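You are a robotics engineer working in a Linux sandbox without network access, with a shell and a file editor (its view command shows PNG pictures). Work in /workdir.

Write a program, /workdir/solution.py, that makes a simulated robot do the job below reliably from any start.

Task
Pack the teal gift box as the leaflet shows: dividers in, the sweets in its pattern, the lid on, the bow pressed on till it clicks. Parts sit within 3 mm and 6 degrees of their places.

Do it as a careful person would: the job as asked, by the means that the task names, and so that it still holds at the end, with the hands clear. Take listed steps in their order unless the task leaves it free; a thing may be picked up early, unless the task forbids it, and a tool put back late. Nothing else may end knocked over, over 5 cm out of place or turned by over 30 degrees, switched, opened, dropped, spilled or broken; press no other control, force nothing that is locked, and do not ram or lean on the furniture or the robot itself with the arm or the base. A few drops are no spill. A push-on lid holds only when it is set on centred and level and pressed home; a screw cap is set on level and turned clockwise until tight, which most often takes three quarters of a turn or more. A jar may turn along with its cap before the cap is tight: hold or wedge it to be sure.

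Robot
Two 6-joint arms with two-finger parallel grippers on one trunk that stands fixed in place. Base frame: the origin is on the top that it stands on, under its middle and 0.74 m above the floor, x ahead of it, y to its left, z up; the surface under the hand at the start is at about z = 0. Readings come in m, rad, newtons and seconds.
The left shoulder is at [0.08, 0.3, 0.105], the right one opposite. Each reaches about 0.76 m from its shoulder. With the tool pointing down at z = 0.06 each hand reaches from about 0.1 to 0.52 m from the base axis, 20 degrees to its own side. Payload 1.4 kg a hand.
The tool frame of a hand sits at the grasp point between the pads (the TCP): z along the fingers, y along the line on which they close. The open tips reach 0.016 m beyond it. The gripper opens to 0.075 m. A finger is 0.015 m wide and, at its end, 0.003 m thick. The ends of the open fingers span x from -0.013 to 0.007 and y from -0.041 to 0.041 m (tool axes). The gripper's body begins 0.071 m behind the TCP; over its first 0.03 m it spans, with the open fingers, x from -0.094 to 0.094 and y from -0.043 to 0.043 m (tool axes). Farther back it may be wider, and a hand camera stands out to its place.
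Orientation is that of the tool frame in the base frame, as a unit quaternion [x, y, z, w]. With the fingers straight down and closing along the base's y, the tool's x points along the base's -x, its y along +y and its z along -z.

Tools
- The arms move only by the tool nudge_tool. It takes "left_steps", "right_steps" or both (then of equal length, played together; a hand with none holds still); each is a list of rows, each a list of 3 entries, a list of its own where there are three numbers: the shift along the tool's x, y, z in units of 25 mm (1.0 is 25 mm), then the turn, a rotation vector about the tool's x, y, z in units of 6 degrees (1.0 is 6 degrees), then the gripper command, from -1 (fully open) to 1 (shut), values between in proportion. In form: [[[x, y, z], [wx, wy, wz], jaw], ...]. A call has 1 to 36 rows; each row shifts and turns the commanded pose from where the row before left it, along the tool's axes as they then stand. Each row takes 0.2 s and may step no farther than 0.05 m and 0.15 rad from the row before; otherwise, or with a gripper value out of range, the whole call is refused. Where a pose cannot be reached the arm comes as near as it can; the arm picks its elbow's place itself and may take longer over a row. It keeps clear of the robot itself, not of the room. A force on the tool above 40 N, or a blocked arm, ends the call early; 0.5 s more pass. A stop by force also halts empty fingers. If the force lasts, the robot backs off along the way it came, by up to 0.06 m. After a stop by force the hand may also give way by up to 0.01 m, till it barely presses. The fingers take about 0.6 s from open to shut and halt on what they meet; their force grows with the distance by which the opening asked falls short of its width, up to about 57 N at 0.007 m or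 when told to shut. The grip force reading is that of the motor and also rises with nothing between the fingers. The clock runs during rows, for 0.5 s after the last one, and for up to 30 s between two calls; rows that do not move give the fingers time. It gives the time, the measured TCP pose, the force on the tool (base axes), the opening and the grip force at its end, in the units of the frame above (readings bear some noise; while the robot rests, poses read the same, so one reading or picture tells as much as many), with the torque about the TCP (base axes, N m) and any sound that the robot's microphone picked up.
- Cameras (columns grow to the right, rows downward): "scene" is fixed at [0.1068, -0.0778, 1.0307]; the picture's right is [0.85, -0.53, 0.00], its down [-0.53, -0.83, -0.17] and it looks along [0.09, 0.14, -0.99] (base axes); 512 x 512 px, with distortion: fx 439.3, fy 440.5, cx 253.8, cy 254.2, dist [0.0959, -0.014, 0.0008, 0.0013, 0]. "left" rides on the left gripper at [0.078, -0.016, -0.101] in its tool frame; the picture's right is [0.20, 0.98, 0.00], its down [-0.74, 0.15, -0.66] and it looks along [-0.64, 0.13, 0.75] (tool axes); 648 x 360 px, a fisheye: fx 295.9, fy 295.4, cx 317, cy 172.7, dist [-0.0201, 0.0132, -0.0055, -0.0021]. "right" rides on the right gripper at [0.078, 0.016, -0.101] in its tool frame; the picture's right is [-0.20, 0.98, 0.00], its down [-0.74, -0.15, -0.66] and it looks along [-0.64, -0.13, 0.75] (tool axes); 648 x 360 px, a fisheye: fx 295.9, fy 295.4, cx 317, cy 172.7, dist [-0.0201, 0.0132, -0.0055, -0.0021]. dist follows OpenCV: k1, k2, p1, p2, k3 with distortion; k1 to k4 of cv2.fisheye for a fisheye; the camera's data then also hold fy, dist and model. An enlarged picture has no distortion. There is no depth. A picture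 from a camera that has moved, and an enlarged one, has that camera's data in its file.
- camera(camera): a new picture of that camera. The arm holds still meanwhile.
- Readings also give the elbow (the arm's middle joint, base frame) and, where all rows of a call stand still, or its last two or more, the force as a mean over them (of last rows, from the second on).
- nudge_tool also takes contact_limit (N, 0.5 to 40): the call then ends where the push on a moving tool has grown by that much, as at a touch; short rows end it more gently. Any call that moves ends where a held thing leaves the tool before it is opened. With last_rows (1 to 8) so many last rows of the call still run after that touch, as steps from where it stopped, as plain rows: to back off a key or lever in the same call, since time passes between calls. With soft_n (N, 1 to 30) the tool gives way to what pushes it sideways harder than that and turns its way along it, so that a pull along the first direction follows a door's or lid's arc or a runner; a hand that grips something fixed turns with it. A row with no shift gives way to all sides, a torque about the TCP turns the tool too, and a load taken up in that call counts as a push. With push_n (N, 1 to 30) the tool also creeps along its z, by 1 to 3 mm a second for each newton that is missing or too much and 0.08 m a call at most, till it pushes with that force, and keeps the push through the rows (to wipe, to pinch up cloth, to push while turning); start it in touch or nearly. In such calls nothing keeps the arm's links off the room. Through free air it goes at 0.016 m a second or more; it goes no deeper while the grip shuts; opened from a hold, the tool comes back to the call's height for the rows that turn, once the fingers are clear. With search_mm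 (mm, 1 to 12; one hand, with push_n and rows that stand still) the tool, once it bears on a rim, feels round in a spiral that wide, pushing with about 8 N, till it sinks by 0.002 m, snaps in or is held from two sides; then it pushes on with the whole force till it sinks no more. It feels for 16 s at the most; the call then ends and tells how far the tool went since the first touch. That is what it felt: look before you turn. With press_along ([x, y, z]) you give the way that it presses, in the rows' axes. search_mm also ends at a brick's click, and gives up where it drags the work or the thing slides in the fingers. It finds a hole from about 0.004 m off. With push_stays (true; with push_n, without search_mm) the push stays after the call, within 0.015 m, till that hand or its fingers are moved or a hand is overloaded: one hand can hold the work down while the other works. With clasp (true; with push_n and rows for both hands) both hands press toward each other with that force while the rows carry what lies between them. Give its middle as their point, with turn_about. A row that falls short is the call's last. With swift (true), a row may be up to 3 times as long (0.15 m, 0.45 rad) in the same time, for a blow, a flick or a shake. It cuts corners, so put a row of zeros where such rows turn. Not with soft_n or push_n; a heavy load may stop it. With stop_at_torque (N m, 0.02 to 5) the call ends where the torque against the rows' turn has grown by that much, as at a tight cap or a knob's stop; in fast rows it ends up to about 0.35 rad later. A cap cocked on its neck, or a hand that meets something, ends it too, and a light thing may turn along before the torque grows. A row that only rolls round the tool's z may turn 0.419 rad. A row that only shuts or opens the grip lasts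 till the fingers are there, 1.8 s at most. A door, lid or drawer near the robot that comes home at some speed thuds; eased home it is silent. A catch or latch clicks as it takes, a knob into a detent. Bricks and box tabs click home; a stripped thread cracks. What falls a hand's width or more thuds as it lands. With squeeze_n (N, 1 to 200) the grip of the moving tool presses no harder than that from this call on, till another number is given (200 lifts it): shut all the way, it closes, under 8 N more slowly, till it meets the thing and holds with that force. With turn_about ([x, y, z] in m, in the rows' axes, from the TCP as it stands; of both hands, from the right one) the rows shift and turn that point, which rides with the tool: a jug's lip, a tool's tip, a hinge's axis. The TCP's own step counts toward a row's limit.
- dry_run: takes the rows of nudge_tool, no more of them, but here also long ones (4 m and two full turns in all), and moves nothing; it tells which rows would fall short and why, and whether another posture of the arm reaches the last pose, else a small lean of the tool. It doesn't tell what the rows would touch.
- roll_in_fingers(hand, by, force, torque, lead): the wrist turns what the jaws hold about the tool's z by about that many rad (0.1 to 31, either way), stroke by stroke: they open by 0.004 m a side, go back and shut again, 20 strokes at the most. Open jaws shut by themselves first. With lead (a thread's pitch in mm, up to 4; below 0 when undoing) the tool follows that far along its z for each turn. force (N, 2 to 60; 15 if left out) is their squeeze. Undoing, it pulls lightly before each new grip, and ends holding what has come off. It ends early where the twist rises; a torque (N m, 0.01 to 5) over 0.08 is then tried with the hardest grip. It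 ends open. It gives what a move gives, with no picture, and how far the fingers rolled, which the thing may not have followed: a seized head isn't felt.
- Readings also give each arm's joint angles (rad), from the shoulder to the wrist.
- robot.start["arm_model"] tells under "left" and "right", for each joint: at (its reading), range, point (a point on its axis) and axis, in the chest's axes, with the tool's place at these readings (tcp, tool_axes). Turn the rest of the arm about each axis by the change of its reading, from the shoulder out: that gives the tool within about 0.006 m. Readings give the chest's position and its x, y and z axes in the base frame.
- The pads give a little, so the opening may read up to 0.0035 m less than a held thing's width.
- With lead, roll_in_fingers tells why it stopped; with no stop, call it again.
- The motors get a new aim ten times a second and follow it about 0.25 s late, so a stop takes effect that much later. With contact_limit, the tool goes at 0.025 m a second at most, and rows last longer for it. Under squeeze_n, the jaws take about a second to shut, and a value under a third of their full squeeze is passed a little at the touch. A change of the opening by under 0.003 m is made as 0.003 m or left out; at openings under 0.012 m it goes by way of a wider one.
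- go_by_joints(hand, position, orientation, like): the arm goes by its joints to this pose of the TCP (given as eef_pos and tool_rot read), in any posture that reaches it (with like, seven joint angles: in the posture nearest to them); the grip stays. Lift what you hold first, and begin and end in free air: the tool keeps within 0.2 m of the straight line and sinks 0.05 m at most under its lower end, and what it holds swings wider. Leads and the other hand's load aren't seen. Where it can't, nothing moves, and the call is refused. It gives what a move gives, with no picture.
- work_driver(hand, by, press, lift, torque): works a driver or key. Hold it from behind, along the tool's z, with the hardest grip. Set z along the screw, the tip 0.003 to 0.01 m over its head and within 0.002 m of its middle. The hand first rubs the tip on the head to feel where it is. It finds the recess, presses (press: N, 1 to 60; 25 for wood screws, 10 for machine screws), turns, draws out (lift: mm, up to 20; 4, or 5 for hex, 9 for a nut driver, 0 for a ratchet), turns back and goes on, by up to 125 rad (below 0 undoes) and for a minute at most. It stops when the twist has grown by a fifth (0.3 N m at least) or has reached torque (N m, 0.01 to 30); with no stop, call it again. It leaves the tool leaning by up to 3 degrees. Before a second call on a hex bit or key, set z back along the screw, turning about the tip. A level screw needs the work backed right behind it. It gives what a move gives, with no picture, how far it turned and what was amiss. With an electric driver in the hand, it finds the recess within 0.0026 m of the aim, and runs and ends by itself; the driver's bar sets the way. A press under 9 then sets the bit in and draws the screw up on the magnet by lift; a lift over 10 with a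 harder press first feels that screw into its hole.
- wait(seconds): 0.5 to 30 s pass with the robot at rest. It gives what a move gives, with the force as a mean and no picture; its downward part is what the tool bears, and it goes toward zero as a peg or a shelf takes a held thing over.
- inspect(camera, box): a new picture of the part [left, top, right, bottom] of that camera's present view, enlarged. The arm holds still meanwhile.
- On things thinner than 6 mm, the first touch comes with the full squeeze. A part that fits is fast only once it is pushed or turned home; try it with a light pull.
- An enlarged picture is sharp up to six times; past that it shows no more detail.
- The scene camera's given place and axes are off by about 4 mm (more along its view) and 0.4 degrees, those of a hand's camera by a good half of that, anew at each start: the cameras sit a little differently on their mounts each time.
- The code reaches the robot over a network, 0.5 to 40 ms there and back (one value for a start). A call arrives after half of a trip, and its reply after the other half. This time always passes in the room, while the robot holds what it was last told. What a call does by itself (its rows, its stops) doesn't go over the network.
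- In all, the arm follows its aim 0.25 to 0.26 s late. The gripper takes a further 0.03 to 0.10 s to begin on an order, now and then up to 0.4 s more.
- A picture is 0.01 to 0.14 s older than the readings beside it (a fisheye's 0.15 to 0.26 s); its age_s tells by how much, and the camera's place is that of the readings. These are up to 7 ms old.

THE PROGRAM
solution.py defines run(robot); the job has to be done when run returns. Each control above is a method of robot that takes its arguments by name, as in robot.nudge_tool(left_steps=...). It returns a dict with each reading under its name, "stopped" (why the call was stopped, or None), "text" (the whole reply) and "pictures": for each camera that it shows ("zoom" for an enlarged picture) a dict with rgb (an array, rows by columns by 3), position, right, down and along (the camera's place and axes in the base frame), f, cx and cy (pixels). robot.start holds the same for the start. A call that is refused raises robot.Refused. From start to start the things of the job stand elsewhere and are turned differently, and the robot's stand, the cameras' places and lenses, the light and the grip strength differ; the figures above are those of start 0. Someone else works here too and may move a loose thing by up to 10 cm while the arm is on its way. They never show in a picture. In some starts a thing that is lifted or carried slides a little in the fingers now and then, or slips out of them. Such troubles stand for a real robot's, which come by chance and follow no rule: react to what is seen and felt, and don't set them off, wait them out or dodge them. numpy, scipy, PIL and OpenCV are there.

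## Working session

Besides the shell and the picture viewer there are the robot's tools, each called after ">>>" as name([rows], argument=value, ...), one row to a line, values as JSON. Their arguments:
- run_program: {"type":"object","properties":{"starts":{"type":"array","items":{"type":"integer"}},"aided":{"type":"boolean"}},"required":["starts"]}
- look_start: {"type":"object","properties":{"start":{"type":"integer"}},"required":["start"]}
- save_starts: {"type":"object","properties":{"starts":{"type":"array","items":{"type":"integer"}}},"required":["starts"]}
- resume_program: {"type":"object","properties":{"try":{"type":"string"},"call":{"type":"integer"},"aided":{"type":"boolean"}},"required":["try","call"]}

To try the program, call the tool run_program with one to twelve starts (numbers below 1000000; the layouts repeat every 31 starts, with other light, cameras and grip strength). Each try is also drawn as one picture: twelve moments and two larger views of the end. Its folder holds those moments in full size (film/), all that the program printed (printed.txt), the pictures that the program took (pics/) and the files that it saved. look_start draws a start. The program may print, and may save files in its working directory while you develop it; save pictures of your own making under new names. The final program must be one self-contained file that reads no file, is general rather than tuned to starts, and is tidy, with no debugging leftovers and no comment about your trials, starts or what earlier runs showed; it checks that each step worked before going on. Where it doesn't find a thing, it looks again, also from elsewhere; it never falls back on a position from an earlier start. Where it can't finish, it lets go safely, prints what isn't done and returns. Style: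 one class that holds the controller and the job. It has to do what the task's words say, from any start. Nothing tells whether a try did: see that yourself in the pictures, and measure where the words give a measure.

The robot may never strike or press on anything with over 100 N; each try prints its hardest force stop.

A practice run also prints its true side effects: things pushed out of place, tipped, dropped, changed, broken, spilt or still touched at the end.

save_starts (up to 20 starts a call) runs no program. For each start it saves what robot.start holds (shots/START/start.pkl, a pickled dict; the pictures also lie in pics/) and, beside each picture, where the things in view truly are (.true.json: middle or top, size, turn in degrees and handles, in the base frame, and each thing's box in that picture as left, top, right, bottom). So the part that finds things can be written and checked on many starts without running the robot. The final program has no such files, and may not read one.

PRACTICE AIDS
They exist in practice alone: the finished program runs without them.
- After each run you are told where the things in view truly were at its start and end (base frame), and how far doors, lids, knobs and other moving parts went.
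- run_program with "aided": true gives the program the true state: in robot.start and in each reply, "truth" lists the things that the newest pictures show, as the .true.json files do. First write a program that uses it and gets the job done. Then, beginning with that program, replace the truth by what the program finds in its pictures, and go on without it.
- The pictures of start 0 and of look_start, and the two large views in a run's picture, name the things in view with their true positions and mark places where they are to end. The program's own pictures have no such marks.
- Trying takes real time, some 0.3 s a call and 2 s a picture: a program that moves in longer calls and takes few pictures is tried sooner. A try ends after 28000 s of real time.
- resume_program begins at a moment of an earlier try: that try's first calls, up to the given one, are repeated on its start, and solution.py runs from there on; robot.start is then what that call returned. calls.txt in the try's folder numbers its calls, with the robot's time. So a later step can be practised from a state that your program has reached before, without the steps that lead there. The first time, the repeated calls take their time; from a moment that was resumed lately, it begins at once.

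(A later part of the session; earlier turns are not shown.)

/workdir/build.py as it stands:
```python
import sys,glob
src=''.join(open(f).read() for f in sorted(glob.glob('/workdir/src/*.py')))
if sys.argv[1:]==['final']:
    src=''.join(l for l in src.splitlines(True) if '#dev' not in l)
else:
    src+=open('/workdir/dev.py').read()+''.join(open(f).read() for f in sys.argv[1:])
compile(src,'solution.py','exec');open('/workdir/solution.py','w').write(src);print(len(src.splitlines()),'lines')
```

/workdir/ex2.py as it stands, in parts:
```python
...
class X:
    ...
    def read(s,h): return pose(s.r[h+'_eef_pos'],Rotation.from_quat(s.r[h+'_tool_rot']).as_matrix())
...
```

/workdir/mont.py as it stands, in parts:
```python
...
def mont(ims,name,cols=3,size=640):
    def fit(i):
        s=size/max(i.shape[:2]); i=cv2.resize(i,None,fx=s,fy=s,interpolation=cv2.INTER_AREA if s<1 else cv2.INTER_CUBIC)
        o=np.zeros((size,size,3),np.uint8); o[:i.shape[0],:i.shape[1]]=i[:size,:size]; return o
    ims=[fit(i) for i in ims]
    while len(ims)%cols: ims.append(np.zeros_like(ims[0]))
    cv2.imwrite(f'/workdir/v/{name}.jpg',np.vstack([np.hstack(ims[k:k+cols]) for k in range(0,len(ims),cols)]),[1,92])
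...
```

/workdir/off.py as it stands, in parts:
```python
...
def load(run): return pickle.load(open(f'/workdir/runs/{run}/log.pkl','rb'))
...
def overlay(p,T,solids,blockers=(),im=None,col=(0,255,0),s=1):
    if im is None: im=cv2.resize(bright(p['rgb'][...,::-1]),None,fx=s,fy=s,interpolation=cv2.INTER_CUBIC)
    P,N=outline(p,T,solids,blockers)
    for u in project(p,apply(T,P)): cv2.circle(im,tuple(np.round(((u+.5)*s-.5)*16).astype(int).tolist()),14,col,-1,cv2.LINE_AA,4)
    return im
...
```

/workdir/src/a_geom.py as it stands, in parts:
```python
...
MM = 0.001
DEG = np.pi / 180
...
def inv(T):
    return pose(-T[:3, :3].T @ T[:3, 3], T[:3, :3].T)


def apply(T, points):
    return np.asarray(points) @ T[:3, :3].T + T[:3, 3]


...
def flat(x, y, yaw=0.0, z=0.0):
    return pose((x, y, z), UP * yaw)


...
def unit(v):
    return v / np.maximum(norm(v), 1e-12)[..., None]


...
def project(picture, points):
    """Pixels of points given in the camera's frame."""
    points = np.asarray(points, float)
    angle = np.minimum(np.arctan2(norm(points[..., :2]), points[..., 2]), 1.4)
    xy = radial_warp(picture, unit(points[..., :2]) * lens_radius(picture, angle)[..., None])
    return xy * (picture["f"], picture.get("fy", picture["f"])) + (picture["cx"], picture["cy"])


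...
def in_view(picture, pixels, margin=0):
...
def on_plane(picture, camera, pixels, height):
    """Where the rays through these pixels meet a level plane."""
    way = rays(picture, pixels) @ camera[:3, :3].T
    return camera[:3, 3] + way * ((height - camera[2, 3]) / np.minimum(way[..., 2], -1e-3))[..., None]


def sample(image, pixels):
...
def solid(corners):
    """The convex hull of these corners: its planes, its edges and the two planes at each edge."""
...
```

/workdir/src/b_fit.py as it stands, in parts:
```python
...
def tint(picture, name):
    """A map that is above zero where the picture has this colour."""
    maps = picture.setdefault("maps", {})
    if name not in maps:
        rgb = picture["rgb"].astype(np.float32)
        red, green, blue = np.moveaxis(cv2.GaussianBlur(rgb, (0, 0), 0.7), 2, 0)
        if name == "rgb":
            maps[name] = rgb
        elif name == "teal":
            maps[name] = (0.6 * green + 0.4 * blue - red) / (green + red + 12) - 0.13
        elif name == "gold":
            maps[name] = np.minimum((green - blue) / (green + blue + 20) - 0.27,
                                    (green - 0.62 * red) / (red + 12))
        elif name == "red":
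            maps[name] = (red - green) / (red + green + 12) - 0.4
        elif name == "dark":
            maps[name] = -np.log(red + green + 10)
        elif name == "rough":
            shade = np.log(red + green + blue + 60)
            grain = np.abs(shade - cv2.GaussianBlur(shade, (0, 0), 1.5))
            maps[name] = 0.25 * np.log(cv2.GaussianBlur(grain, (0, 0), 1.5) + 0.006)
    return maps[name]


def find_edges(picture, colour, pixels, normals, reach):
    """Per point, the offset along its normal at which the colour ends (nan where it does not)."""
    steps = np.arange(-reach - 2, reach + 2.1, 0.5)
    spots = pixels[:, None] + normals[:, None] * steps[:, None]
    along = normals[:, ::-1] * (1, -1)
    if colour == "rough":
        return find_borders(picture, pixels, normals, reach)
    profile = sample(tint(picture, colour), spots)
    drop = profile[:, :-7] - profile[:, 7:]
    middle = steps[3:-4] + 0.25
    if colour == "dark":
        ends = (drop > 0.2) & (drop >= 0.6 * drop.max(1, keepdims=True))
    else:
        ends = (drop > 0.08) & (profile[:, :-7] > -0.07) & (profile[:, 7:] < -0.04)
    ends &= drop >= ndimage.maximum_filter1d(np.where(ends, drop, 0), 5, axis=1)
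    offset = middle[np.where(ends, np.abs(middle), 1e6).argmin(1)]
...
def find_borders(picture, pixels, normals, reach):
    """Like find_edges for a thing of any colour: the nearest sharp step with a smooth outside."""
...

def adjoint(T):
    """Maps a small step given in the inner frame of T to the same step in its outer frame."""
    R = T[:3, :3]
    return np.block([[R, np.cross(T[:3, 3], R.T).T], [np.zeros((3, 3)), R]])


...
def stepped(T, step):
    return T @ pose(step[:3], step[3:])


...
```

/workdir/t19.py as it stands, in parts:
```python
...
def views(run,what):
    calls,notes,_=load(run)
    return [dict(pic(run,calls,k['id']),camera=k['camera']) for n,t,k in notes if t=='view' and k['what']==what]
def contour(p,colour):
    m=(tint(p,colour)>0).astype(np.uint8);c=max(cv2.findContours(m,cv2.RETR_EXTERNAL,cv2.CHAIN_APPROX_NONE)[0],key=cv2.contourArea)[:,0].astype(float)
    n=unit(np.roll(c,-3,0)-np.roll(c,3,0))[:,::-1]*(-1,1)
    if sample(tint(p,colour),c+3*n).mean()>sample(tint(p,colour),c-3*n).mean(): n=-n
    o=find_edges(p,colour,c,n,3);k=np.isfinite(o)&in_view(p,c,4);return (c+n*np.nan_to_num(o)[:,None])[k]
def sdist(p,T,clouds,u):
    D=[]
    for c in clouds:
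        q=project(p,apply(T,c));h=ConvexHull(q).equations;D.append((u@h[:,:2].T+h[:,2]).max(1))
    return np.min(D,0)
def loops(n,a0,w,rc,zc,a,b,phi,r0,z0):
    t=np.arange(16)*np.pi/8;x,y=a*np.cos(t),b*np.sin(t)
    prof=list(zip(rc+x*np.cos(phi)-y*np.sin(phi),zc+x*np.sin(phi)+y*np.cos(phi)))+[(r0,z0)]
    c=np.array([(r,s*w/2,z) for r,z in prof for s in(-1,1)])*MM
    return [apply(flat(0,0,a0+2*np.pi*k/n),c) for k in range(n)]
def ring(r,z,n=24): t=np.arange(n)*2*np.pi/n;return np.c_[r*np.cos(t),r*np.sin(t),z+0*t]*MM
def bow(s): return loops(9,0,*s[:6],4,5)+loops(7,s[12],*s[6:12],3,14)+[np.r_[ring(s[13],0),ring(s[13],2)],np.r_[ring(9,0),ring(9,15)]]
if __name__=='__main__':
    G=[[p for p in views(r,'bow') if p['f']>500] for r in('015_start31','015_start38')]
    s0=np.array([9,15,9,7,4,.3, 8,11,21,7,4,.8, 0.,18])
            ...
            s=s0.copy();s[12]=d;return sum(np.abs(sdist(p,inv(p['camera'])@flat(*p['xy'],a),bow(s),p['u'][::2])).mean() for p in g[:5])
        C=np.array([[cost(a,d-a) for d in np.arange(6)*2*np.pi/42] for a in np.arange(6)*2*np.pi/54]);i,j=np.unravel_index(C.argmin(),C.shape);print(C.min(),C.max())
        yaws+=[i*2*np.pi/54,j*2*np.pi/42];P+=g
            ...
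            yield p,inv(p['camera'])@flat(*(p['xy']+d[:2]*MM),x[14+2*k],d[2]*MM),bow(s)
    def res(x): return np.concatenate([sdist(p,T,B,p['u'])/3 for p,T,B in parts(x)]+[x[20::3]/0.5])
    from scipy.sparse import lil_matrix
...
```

View /workdir/v/a.jpg

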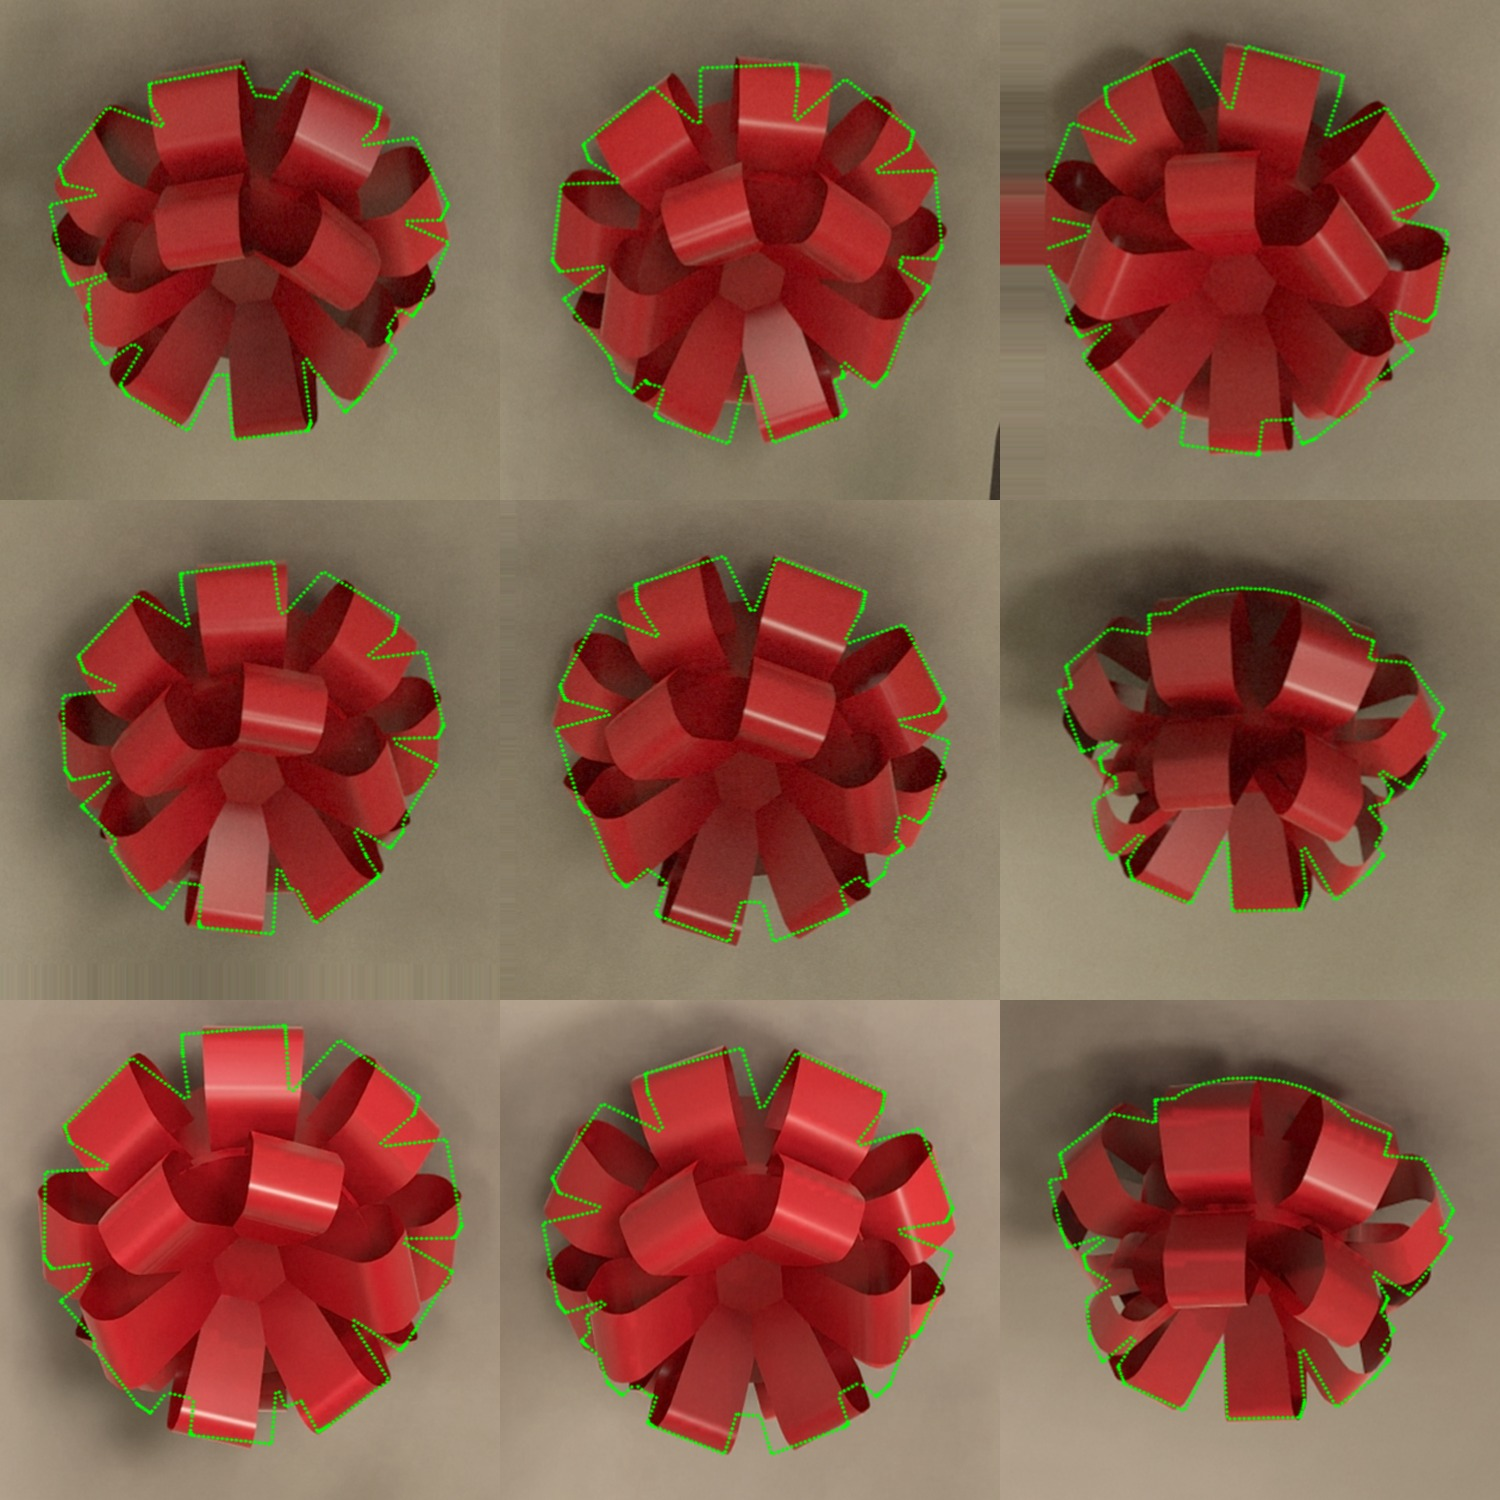

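```bash
cd /workdir && sed -i 's/def bow(s): return loops(9,/N1=int(sys.argv[1]) if len(sys.argv)>1 else 8\ndef bow(s): return loops(N1,/; s/np.pi\/54/np.pi\/(6*N1)/g; s/s0=np.array(.*/s0=np.array([10,16.5,9,6.5,4,.3, 8.7,12,23,6.5,4,.8, 0.,18])/; s/on_plane(p,p\[.camera.\],(u.min(0)+u.max(0))\/2,0.012)/on_plane(p,p["camera"],(u.min(0)+u.max(0))\/2,0.015)/' t19.py && python t19.py 10 | head -5; python t19.py 8
```

```text
65.22877955859248 75.86547508888387
59.85482987335172 67.45615743621453
[ 8.3  22.45  4.13  2.91 -0.25  1.3   8.71 16.69 22.64 -0.01  1.19  0.61  0.    6.67] [18.63 27.93 18.66 11.15] 3.9524070222339986
[ 7.74 21.19 12.7   2.64 -0.64  1.32  8.66 15.72 29.89 -0.02  1.49  0.59  0.    6.67] [18.77 28.7  16.69 11.77] 3.370098430577457
[[417.21 338.13]
61.872073998337186 76.16754517842662
55.89862632259077 69.67729485850022
[ 9.83 20.2  12.09  3.37  1.83  1.24  8.47 15.64 29.09  2.03  0.01  2.11  0.   -9.38] [31.73 28.67 12.35 11.75] 1.6952231311928472
[ 9.87 20.   12.33  3.53  2.04  1.29  8.54 15.64 29.15  2.05  0.    2.09  0.   -9.35] [31.84 29.24 12.38 12.09] 1.3815629653909696
[[417.37 338.16]
 [417.13 339.32]
 [419.51 337.57]
 [416.77 338.24]
 [418.   337.92]
 [414.51 338.44]
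 [390.54 250.02]
 [392.04 252.66]
 [391.26 248.82]
 [390.5  251.97]
 [390.39 249.83]
 [387.24 251.22]] [-3.18 -1.02 -1.88 -1.68 -2.26 -0.33  0.19  2.25  1.15  1.64  1.52  0.75]
```

View /workdir/v/a.jpg

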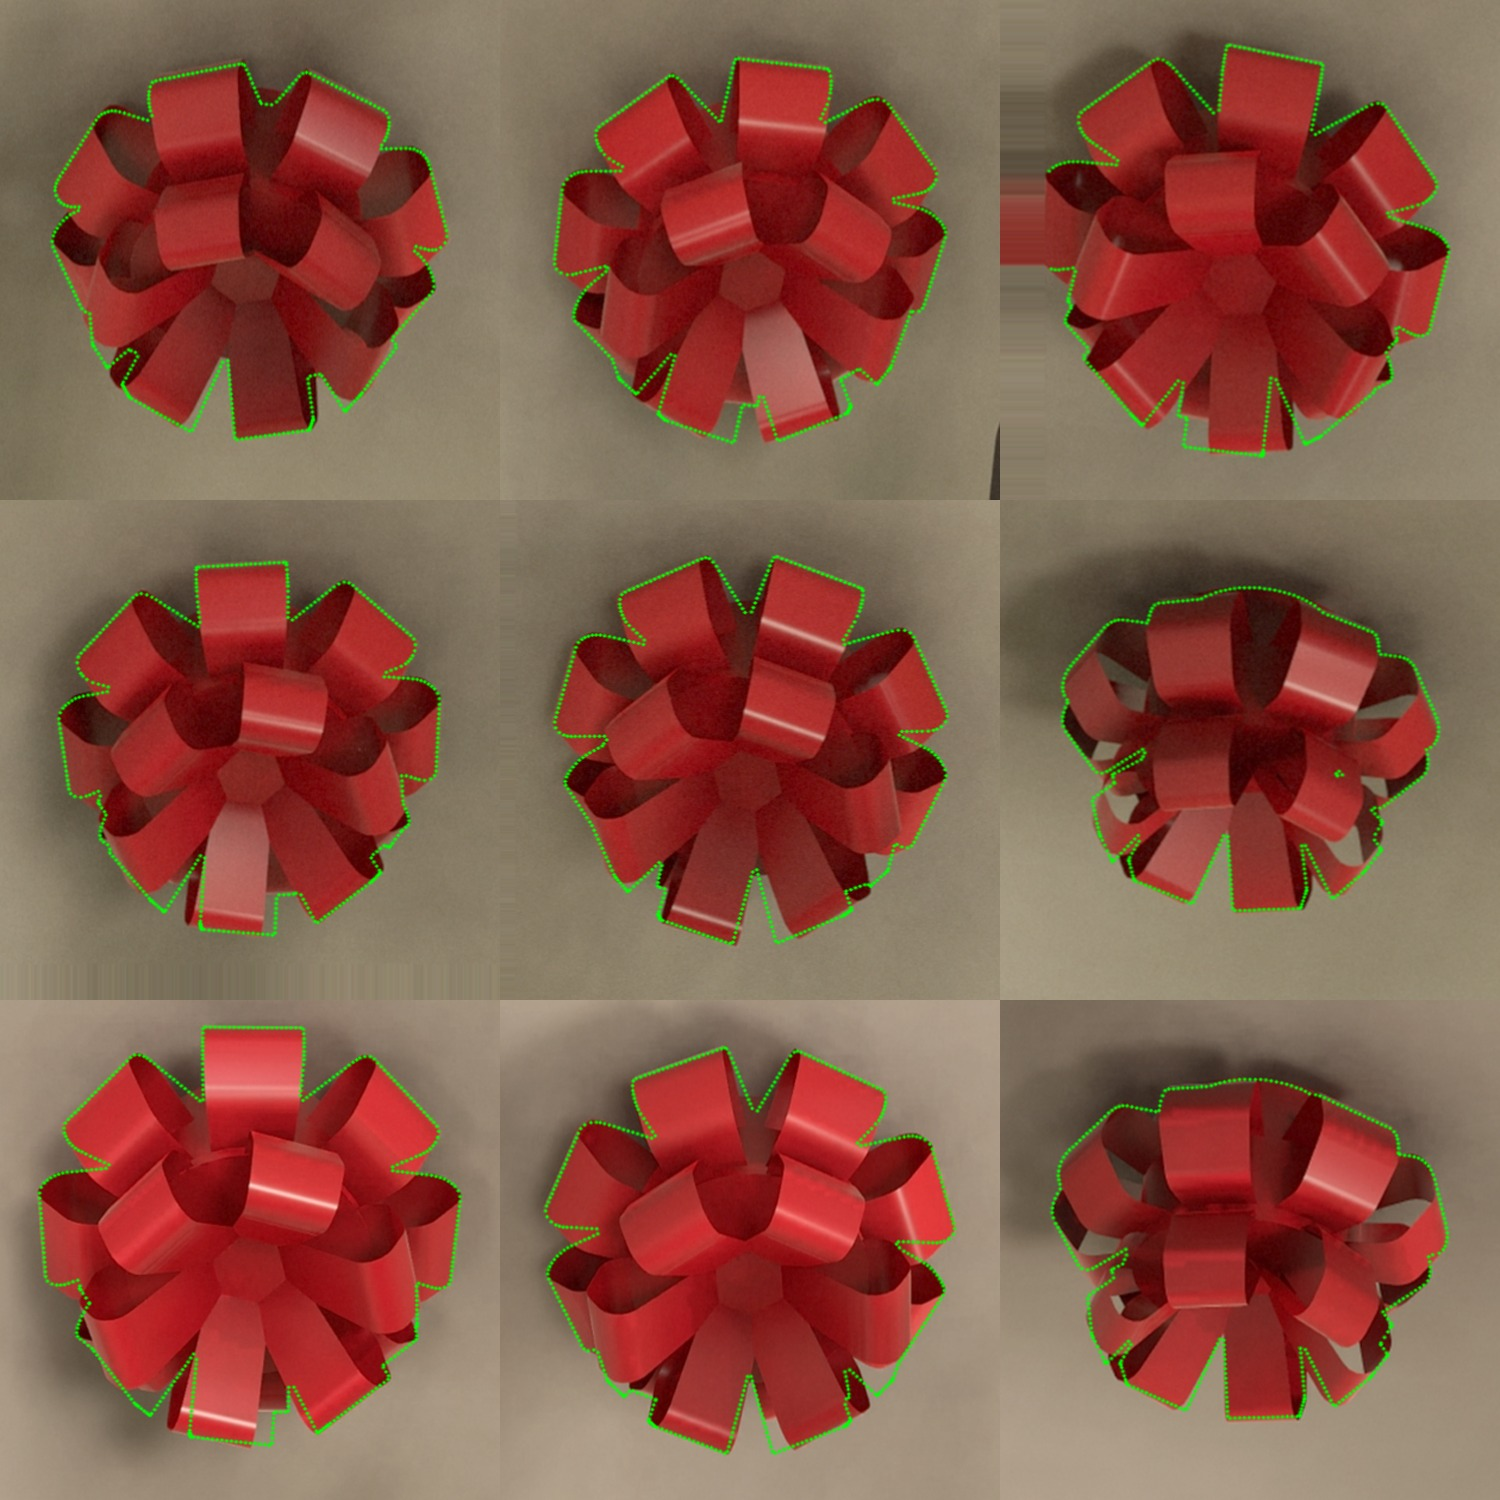

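```bash
cd /workdir && sed -i 's/loops(7,/loops(6,/; s/np.pi\/42/np.pi\/36/g; s/s0=np.array(.*/s0=np.array([9.9,18,11,5,3.8,.4, 8.5,13,26,5,3,.9, 0.,17])/' t19.py && sed -i 's/p\[.xy.\]=on_plane.*/p["xy"]=on_plane(p,p["camera"],(u.min(0)+u.max(0))\/2,0.015)[:2]/; s/\[x\[20::3\]\/0.5\]/[x[20::3]\/0.3]/' t19.py && python t19.py 8
```

```text
49.81302675932487 73.7141920281651
42.21166660172192 66.38041220779208
[ 9.78 20.07 12.27  3.33  1.91  1.28  8.62 14.87 29.11 -0.7   3.41  0.54  0.    0.32] [31.84 31.77 12.31 12.7 ] 1.1675224666669237
[ 9.88 19.92 12.34  3.42  2.05  1.28  8.55 14.66 28.85 -1.08  3.59  0.51  0.    0.32] [31.88 31.7  12.35 12.6 ] 0.9451838112719031
[[416.87 337.97]
 [416.88 339.69]
 [419.44 337.29]
 [416.52 338.35]
 [417.83 337.58]
 [414.25 338.38]
 [390.23 250.01]
 [391.97 252.9 ]
 [391.24 248.59]
 [390.25 252.07]
 [390.19 249.61]
 [386.86 251.36]] [-2.55 -0.38 -1.36 -1.22 -1.57 -0.37  0.62  2.68  1.49  2.09  2.04  0.93]
```

View /workdir/v/a.jpg

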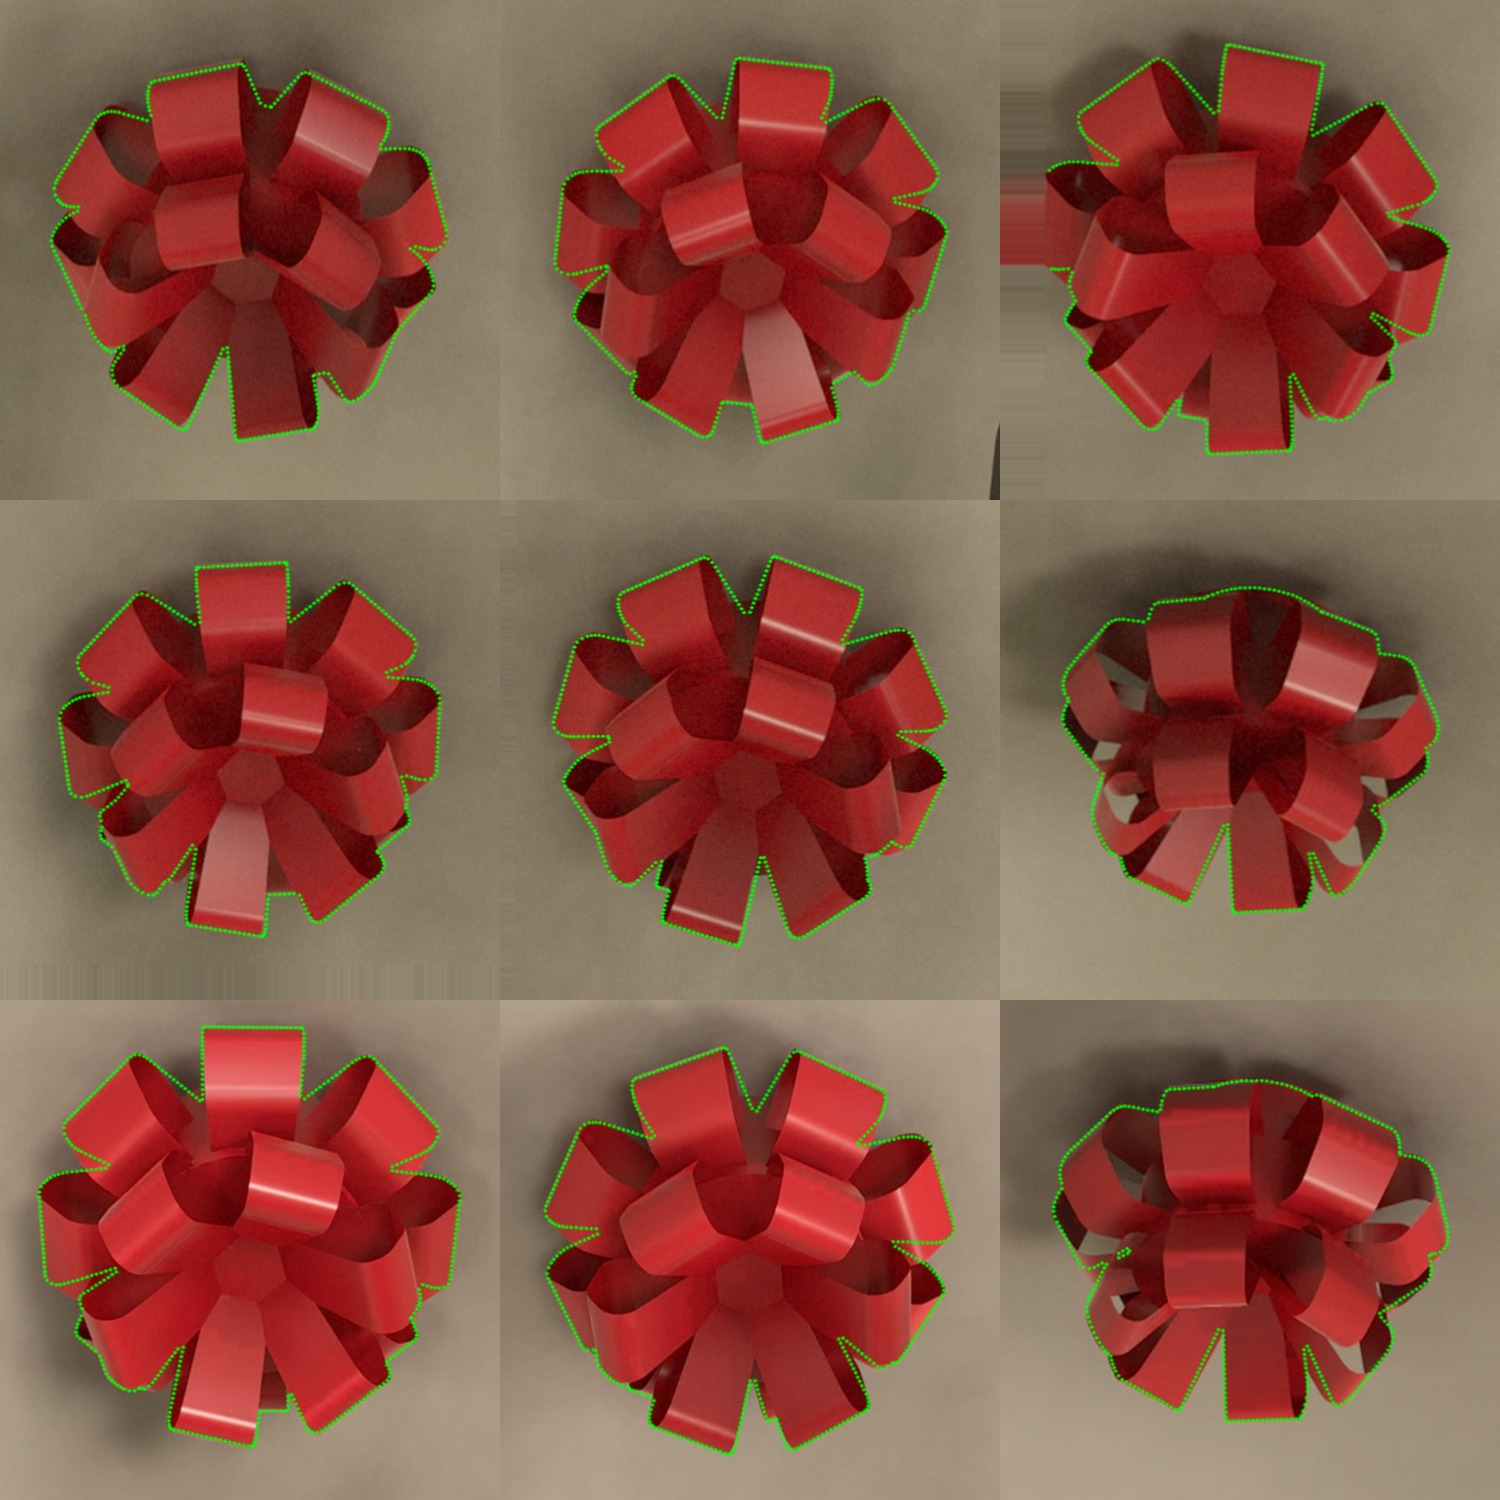

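```bash
cd /workdir && cat > t20.py <<'E'
import sys;sys.argv=['',8]
src=open('t19.py').read();exec(src[:src.index("if __name__")])
G=[[p for p in views(r,'bow') if p['f']>500] for r in('015_start31','015_start38')];P=G[0]+G[1]
for p in P: p['u']=contour(p,'red')[::6]
def bow(s): return loops(8,0,*s[:6],4,s[12])+loops(6,0,*s[6:12],3,s[14])+[np.r_[ring(s[13],0),ring(s[13],2)],np.r_[ring(9,0),ring(9,13)]]
x=np.r_[[9.88,18,9.3,5,3.5,.4,8.55,13.5,24.5,4.5,3,.9,3,14.5,12],31.8*DEG,12.4*DEG,418.5,338.3,392,250.6,np.zeros(36)]
def parts(x):
    for i,p in enumerate(P):
        k=i//6;d=x[21+3*i:24+3*i]*MM
        yield p,inv(p['camera'])@flat(*(x[17+2*k:19+2*k]*MM+d[:2]),x[15+k],d[2]),bow(x)
def res(x): return np.concatenate([sdist(p,T,B,p['u'])/3 for p,T,B in parts(x)]+[x[21:]/0.7])
from scipy.sparse import lil_matrix
N=[len(p['u']) for p in P];S=lil_matrix((sum(N)+36,57));S[:,:21]=1
for i in range(12): S[sum(N[:i]):sum(N[:i+1]),21+3*i:24+3*i]=1;S[sum(N)+3*i:sum(N)+3*i+3,21+3*i:24+3*i]=1
def loss(z):
    r=np.array([2*(np.sqrt(1+z)-1),(1+z)**-.5,-.5*(1+z)**-1.5]);r[:,-36:]=[z[-36:],np.ones(36),np.zeros(36)];return r
for fs in (2,0.4):
    r=optimize.least_squares(res,x,loss=loss,f_scale=fs,jac_sparsity=S,max_nfev=40,x_scale='jac');x=r.x
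    print(x[:21],np.median(np.abs(r.fun))*3)
print(x[21:].reshape(-1,3).T)
for o in (0,6):
    w,rc,zc,a,b,phi=x[o:o+6];t=np.arange(12)*np.pi/6;X,Y=a*np.cos(t),b*np.sin(t)
    print(w,np.c_[rc+X*np.cos(phi)-Y*np.sin(phi),zc+X*np.sin(phi)+Y*np.cos(phi)].round(1).tolist())
ims=[]
for p,T,B in parts(x):
    im=overlay(p,T,[solid(c) for c in B]);u=p['u'];c=(u.min(0)+u.max(0))/2;ims.append(cv2.getRectSubPix(im,(420,420),tuple(c.tolist())))
mont([ims[i] for i in (0,5,11)],'a',3,500)
# stud
G=[[p for p in views(r,'lid') if p['f']>500] for r in('015_start31','015_start38')];P=G[0]+G[1]
for p in P: p['u']=contour(p,'gold')[::4];p['xy']=on_plane(p,p['camera'],p['u'].mean(0),0.045)[:2]
def stud(s): return [np.r_[ring(s[0],s[1],12),ring(s[0],s[2],12),ring(s[3],s[4],12)]]
def parts(x):
    for i,p in enumerate(P):
        k=i//6;d=x[11+3*i:14+3*i]*MM
        yield p,inv(p['camera'])@flat(*(x[7+2*k:9+2*k]*MM+d[:2]),x[5+k],d[2]),stud(x)
def res(x): return np.concatenate([sdist(p,T,B,p['u'])/3 for p,T,B in parts(x)]+[x[11:]/0.7])
r=min((optimize.least_squares(res,np.r_[7,38,50,6,52,a,b,P[1]['xy']*1e3,P[7]['xy']*1e3,np.zeros(36)],max_nfev=30) for a in (0,.26) for b in (0,.26)),key=lambda r:r.cost);x=r.x
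print(x[:5],x[5:7]/DEG,x[7:11],np.median(np.abs(r.fun))*3);print(x[11:].reshape(-1,3).T)
E
time python t20.py
```

```text
[  9.92  20.36  10.67   3.35   1.89   1.28   8.54  14.37  26.35   4.44   2.     1.93   3.37  11.42   9.53   0.56   0.22 418.39 338.48 391.42 250.74] 1.1904018375909686
[ 10.03  20.17  10.42   3.56   2.13   1.26   8.52  14.6   26.51   4.18   1.72   2.     3.74  12.16  13.36   0.56   0.22 418.45 338.48 391.55 250.78] 0.9521644599949468
[[-0.12 -0.47  1.27 -0.56  0.28 -0.43  0.33  0.97  0.11 -0.14 -0.27 -0.99]
 [-0.18  0.17 -0.1  -0.47 -0.02  0.61 -0.71  0.93 -0.89  0.61 -0.26  0.4 ]
 [-2.5  -0.94 -1.68 -1.58 -1.84 -0.71  0.26  1.96  0.86  1.45  1.38  0.44]]
10.032822285556279 [[21.3, 13.8], [20.1, 13.7], [19.0, 12.7], [18.1, 11.1], [17.9, 9.3], [18.2, 7.8], [19.1, 7.0], [20.2, 7.2], [21.4, 8.2], [22.2, 9.8], [22.5, 11.5], [22.1, 13.0]]
8.522164579857218 [[12.9, 30.3], [12.3, 29.4], [12.4, 27.8], [13.0, 25.8], [14.1, 24.0], [15.3, 22.9], [16.3, 22.7], [16.9, 23.6], [16.8, 25.2], [16.2, 27.2], [15.1, 29.0], [13.9, 30.2]]
[ 8.99 38.12 51.89  7.55 54.18] [ 1.06 21.83] [405.24 128.08 434.16  61.94] 0.18944833631258007
[[-0.38 -0.04 -0.17 -0.44  0.19  0.85  0.26  0.71  0.36 -0.5  -0.1  -0.74]
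 [-1.03  0.39 -0.09  0.24  0.03  0.47 -0.85  0.31  0.36  0.28  0.48 -0.58]
 [-1.24 -0.11  0.01 -0.32 -0.36 -1.35  2.02  0.18  1.04  0.34  0.44 -0.63]]
real	0m34.173s
user	0m37.693s
sys	0m0.396s
```

View /workdir/v/a.jpg

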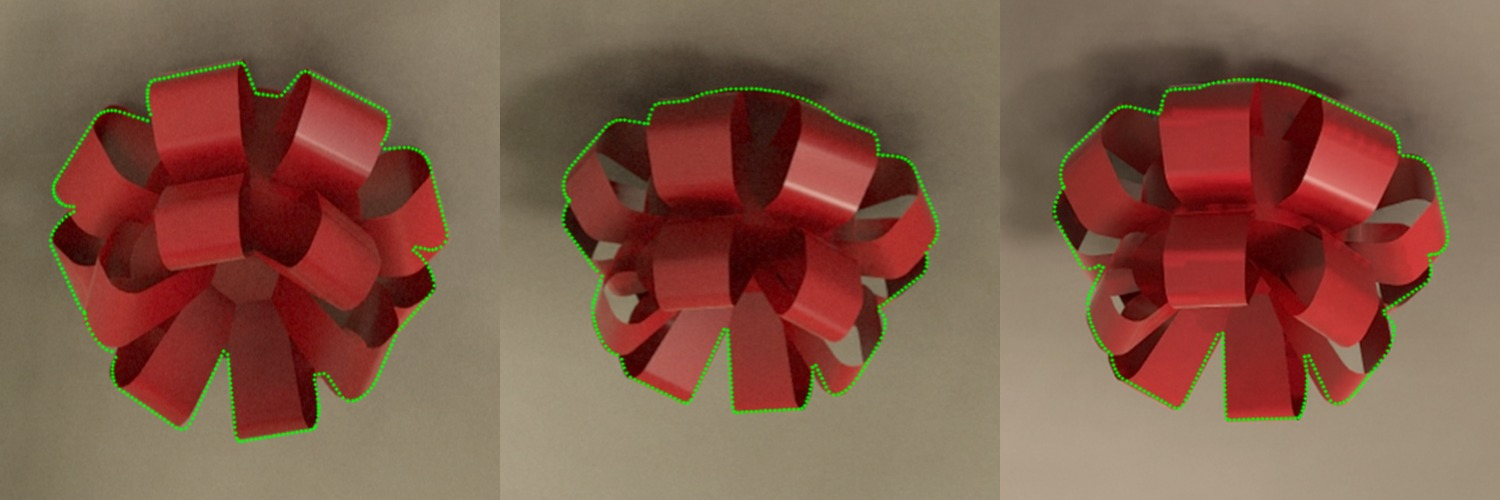

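```bash
cd /workdir
cat t15.py | head -40
python - <<'E'
import re
s=open('/workdir/src/b_fit.py').read()
s=s.replace('''        elif name == "dark":
''','''        elif name == "trim":
            maps[name] = 0.5 * np.log((red + 10) * (green + 10) / (blue + 10) ** 2)
        elif name == "dark":
''',1)
s=s.replace('''    steps = np.arange(-reach - 2, reach + 2.1, 0.5)
    spots = pixels[:, None] + normals[:, None] * steps[:, None]
    along = normals[:, ::-1] * (1, -1)
    if colour == "rough":
        return find_borders(picture, pixels, normals, reach)
''','''    if colour in ("rough", "trim"):
        return (find_borders if colour == "rough" else find_lines)(picture, pixels, normals, reach)
    steps = np.arange(-reach - 2, reach + 2.1, 0.5)
    spots = pixels[:, None] + normals[:, None] * steps[:, None]
    along = normals[:, ::-1] * (1, -1)
''',1)
s=s.replace('''def adjoint(T):
    """Maps a small step given in the inner frame of T to the same step in its outer frame."""
    R = T[:3, :3]
    return np.block([[R, np.cross(T[:3, 3], R.T).T], [np.zeros((3, 3)), R]])
''','''def find_lines(picture, pixels, normals, reach):
    """Like find_edges for the middle of the nearest thin line that is yellower than both its sides."""
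    steps = np.arange(-reach - 4.5, reach + 4.6, 0.5)
    spots = pixels[:, None] + normals[:, None] * steps[:, None]
    along = normals[:, None, ::-1] * (1, -1)
    profile = np.mean([sample(tint(picture, "trim"), spots + k * along) for k in range(-4, 5, 2)], axis=0)
    profile = ndimage.gaussian_filter1d(profile, 1.2, axis=1)
    peak, before, after = profile[:, 9:-9], profile[:, 8:-10], profile[:, 10:-8]
    sides = np.maximum(*(np.minimum(profile[:, k:k - 18], profile[:, k + 2:k - 16]) for k in (1, 15)))
    lines = (peak - sides > 0.012) & (peak >= before) & (peak > after)
    middle = steps[9:-9] + np.where(lines, 0.25 * (before - after) / np.minimum(before - 2 * peak + after, -1e-9), 0)
    best = np.where(lines, np.abs(middle), 1e6).argmin(1)
    return np.where(lines.any(1), middle[np.arange(len(best)), best], np.nan)
''',1)
open('/workdir/src/b_fit.py','w').write(s)
E
python build.py; cat > t21.py <<'E'
import sys;sys.argv=['',8]
src=open('t19.py').read();exec(src[:src.index("if __name__")])
G=[[p for p in views(r,'lid') if 300<p['f']<500] for r in('015_start31','015_start38')];P=G[0]+G[1]
def wire(s):
    out=[];t=np.linspace(-.95,.95,60)
    for a,b,z in (s[:3],s[3:6]):
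        for sg in(-1,1): out+=[np.c_[a*t,sg*b+0*t,z+0*t,1+0*t,0*t,0*t],np.c_[sg*a+0*t,b*t,z+0*t,0*t,1+0*t,0*t]]
    o=np.concatenate(out);return o[:,:3]*MM,o[:,3:]
x=np.r_[99.6,76.3,37.3,100,76.4,0.5,(90+1.3)*DEG,(90+21.8)*DEG,405.24,128.08,434.16,61.94,np.zeros(60)]
def Tof(x,i): k=i//5;d=x[12+6*i:18+6*i];return inv(P[i]['camera'])@stepped(flat(*(x[8+2*k:10+2*k]*MM),x[6+k]),np.r_[d[:3]*MM,d[3:]*MM*5])
def edges(x,i,reach):
    X,D=wire(x);p=P[i];T=Tof(x,i);u=project(p,apply(T,X));n=unit(project(p,apply(T,X+1e-4*D))-u)[:,::-1]*(1,-1)
    o=find_lines(p,u,n,reach);ok=np.isfinite(o)&in_view(p,u,6)&(sample(tint(p,'rgb'),u).sum(1)>280);return ok,(u+n*np.nan_to_num(o)[:,None])[ok],n[ok]
sc=[]
for a in range(-8,172,30):
    x[7]=a*DEG;sc.append((sum(edges(x,i,4)[0].sum() for i in range(5,10)),a))
print(sc);x[7]=max(sc)[1]*DEG
for reach in (6,4,2,2):
    E=[edges(x,i,reach) for i in range(10)]
    def res(x):
        X=wire(x)[0];return np.concatenate([((project(P[i],apply(Tof(x,i),X[ok]))-u)*n).sum(1)/2 for i,(ok,u,n) in enumerate(E)]+[x[12:]/0.8])
    def loss(z):
        r=np.array([np.log1p(z),1/(1+z),-(1+z)**-2.]);r[:,-60:]=[z[-60:],np.ones(60),np.zeros(60)];return r
    r=optimize.least_squares(res,x,loss=loss,f_scale=reach/8,max_nfev=25);x=r.x;print(x[:6],x[6:8]/DEG,x[8:12],np.median(np.abs(r.fun))*2,[e[0].sum() for e in E])
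print(x[12:].reshape(-1,6).T)
E
python t21.py
```

```text
exec(open('off.py').read())
np.set_printoptions(precision=2,linewidth=220)
for run,n,y in(('013_start38',142,150),('013_start38',135,150),('013_start31',86,100),('013_start31',206,110)):
    calls=load(run)[0];p=pic(run,calls,'%03d_zoom'%n);im=p['rgb'].astype(float)
    x0={142:338,135:325,86:340,206:345}[n];row=im[y-1:y+2,x0-16:x0+18:2].mean(0)
    print(n,'median',np.median(im[:300].reshape(-1,3),0),'grip',np.median(im[450:520,200:450].reshape(-1,3),0));print(row.T.astype(int));r,g,b=row.T;print(((g-b)/(g+b+20)))
1282 lines
[(np.int64(160), -8), (np.int64(139), 22), (np.int64(127), 52), (np.int64(993), 82), (np.int64(122), 112), (np.int64(131), 142)]
[100.17  76.95  37.5  100.15  76.67   2.15] [91.54 82.03] [405.1  127.95 434.17  61.88] 0.14526072993528372 [np.int64(199), np.int64(69), np.int64(126), np.int64(139), np.int64(126), np.int64(332), np.int64(175), np.int64(262), np.int64(180), np.int64(227)]
[100.03  77.03  37.67 100.5   76.67   1.67] [91.52 82.04] [405.15 128.44 434.14  61.67] 0.154822730019254 [np.int64(102), np.int64(9), np.int64(104), np.int64(100), np.int64(78), np.int64(148), np.int64(80), np.int64(122), np.int64(113), np.int64(106)]
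[100.4   77.16  37.42 100.62  76.86   1.17] [91.52 82.03] [405.29 128.45 434.25  61.8 ] 0.1406998214683508 [np.int64(66), np.int64(73), np.int64(134), np.int64(97), np.int64(87), np.int64(191), np.int64(84), np.int64(122), np.int64(103), np.int64(108)]
[100.27  77.23  37.51 100.43  76.93   1.84] [91.53 82.06] [405.39 128.3  434.31  61.73] 0.14922721936611325 [np.int64(67), np.int64(13), np.int64(107), np.int64(129), np.int64(81), np.int64(162), np.int64(91), np.int64(123), np.int64(111), np.int64(102)]
[[ 0.06  0.    0.02  0.09 -0.17 -1.02  0.24  0.08  0.34  0.36]
 [ 0.18 -0.01 -0.16  0.28 -0.28 -0.21 -0.21 -0.34  0.58  0.17]
 [-0.08 -0.01 -0.11 -1.03 -0.34  1.87 -0.3   0.06 -0.12  0.07]
 [-0.01  0.02 -0.12  0.1   0.57 -0.5   0.11 -0.42  0.18  0.29]
 [ 0.08 -0.04  0.08 -0.24  0.12  0.56 -0.2   0.31  0.58 -0.1 ]
 [ 0.42  0.11 -0.28 -0.16 -0.09  0.08  0.08  0.08 -0.24  0.01]]
```

```bash
cd /workdir && cat >> t21.py <<'E'
ims=[]
for i in (1,3,5):
    p=P[i];g=tint(p,'trim');r=g-cv2.medianBlur(np.clip(g*200+100,0,255).astype(np.uint8),15)/200.+.5
    im=cv2.cvtColor(np.clip(r*800+60,0,255).astype(np.uint8),cv2.COLOR_GRAY2BGR);im=cv2.resize(im,None,fx=2,fy=2)
    for u in project(p,apply(Tof(x,i),wire(x)[0])): cv2.circle(im,tuple((u*2+.5).round().astype(int).tolist()),2,(0,0,255),-1)
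    for u in edges(x,i,4)[1]: cv2.circle(im,tuple((u*2+.5).round().astype(int).tolist()),2,(0,255,0),-1)
    ims.append(im[:900])
cv2.imwrite('v/a.jpg',cv2.resize(np.hstack(ims),None,fx=.5,fy=.5,interpolation=cv2.INTER_AREA))
E
python t21.py >/dev/null
```

```text
(no output)
```

View /workdir/v/a.jpg

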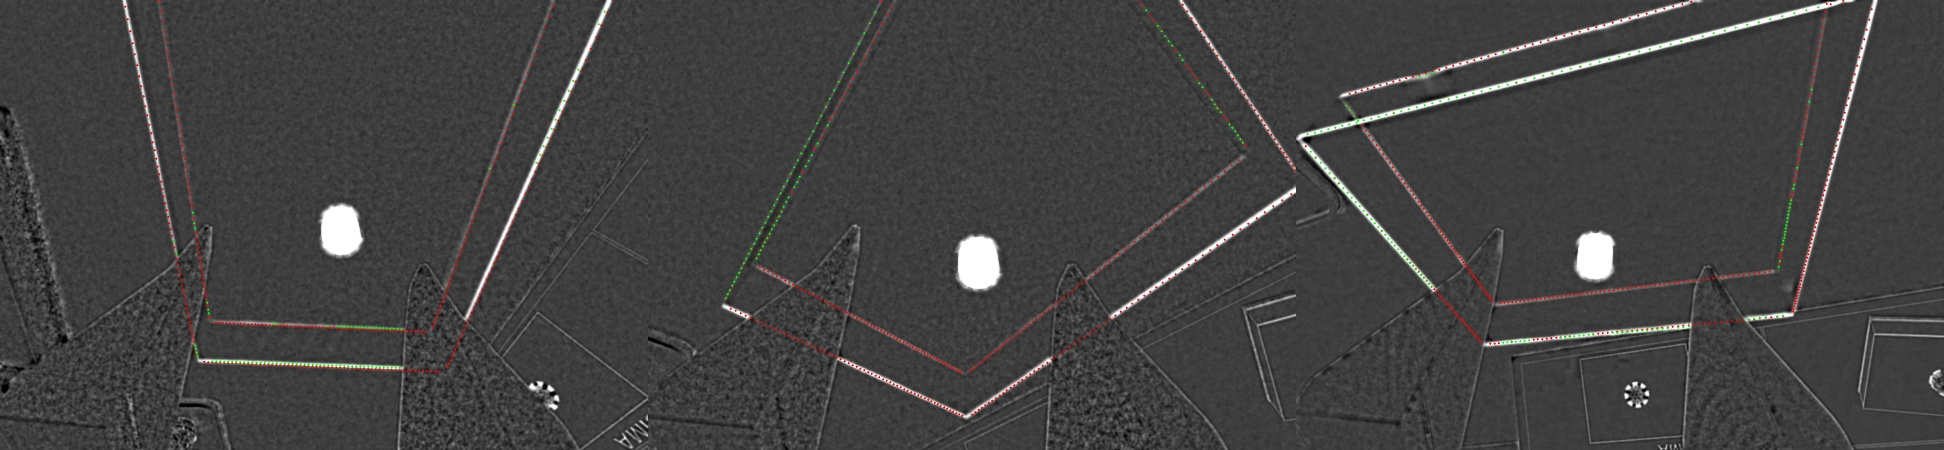

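```bash
cd /workdir && sed -i 's/sum(1)>280/sum(1)>170/' t21.py && python t21.py | sed 's/np.int64//g'; python - <<'E'
import json,glob,numpy as np
# where scene cameras stand
for i in range(0,31):
    p=json.load(open(f'/workdir/shots/{i}/pics/000_scene.json'));print(i,np.round(p['position'],2),end='; ')
E
```

```text
[((209), -8), ((214), 22), ((198), 52), ((1345), 82), ((192), 112), ((204), 142)]
[100.23  76.89  37.31 100.15  76.61   2.04] [91.51 82.02] [405.06 128.09 434.15  61.94] 0.1330501203365483 [(376), (264), (320), (321), (345), (351), (266), (300), (296), (317)]
[100.23  76.88  37.31 100.14  76.62   2.05] [91.51 82.02] [405.06 128.08 434.13  61.94] 0.1252806849061553 [(382), (261), (316), (317), (344), (400), (265), (297), (294), (317)]
[100.24  76.89  37.29 100.16  76.66   2.04] [91.52 82.03] [405.07 128.08 434.12  61.94] 0.11163210448891536 [(382), (260), (316), (317), (344), (400), (265), (297), (278), (317)]
[100.24  76.89  37.29 100.16  76.66   2.04] [91.52 82.03] [405.07 128.08 434.12  61.94] 0.11166400033522854 [(382), (260), (315), (318), (344), (400), (265), (297), (278), (317)]
[[-0.99  0.67 -0.09  0.44 -0.03 -0.95  0.5  -0.03  0.21  0.26]
 [-0.15  0.14  0.02  0.31 -0.32 -0.09 -0.49 -0.26  0.59  0.26]
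 [-2.01 -0.58 -0.55 -0.69 -0.62  2.41  0.28  0.97  0.34  0.47]
 [ 0.44  0.69  0.43  0.42  0.53 -0.86  0.35  0.02  0.01  0.1 ]
 [-0.27 -0.79 -0.11 -0.34  0.31  1.03 -0.37  0.35  0.21  0.33]
 [ 0.6   0.03 -0.39 -0.24 -0.01 -0.04  0.11  0.22 -0.39  0.11]]
0 [ 0.11 -0.08  1.03]; 1 [0.05 0.17 1.04]; 2 [-0.05  0.05  1.03]; 3 [-0.31  0.87  1.48]; 4 [-0.09  0.04  1.41]; 5 [0.14 0.13 1.05]; 6 [0.05 0.22 1.03]; 7 [ 0.12 -0.08  1.03]; 8 [0.11 0.05 1.04]; 9 [-0.21  0.27  1.33]; 10 [ 0.01 -0.12  1.05]; 11 [-0.12  0.74  1.08]; 12 [-0.01  0.13  1.43]; 13 [0.04 0.22 0.99]; 14 [-0.1  -0.05  1.41]; 15 [0.13 0.44 1.02]; 16 [-0.04  0.16  1.01]; 17 [-0.09 -0.01  1.  ]; 18 [-0.03  0.01  1.46]; 19 [-0.11  0.4   1.45]; 20 [ 0.12 -0.11  1.04]; 21 [0.11 0.24 0.99]; 22 [-0.11 -0.8   0.63]; 23 [0.03 0.09 1.05]; 24 [-0.1   0.44  1.37]; 25 [0.12 0.36 1.04]; 26 [0.15 0.06 1.08]; 27 [ 0.14 -0.    1.06]; 28 [0.1  0.18 1.02]; 29 [0.1  0.07 1.05]; 30 [-0.13  0.3   1.4 ]; 
```

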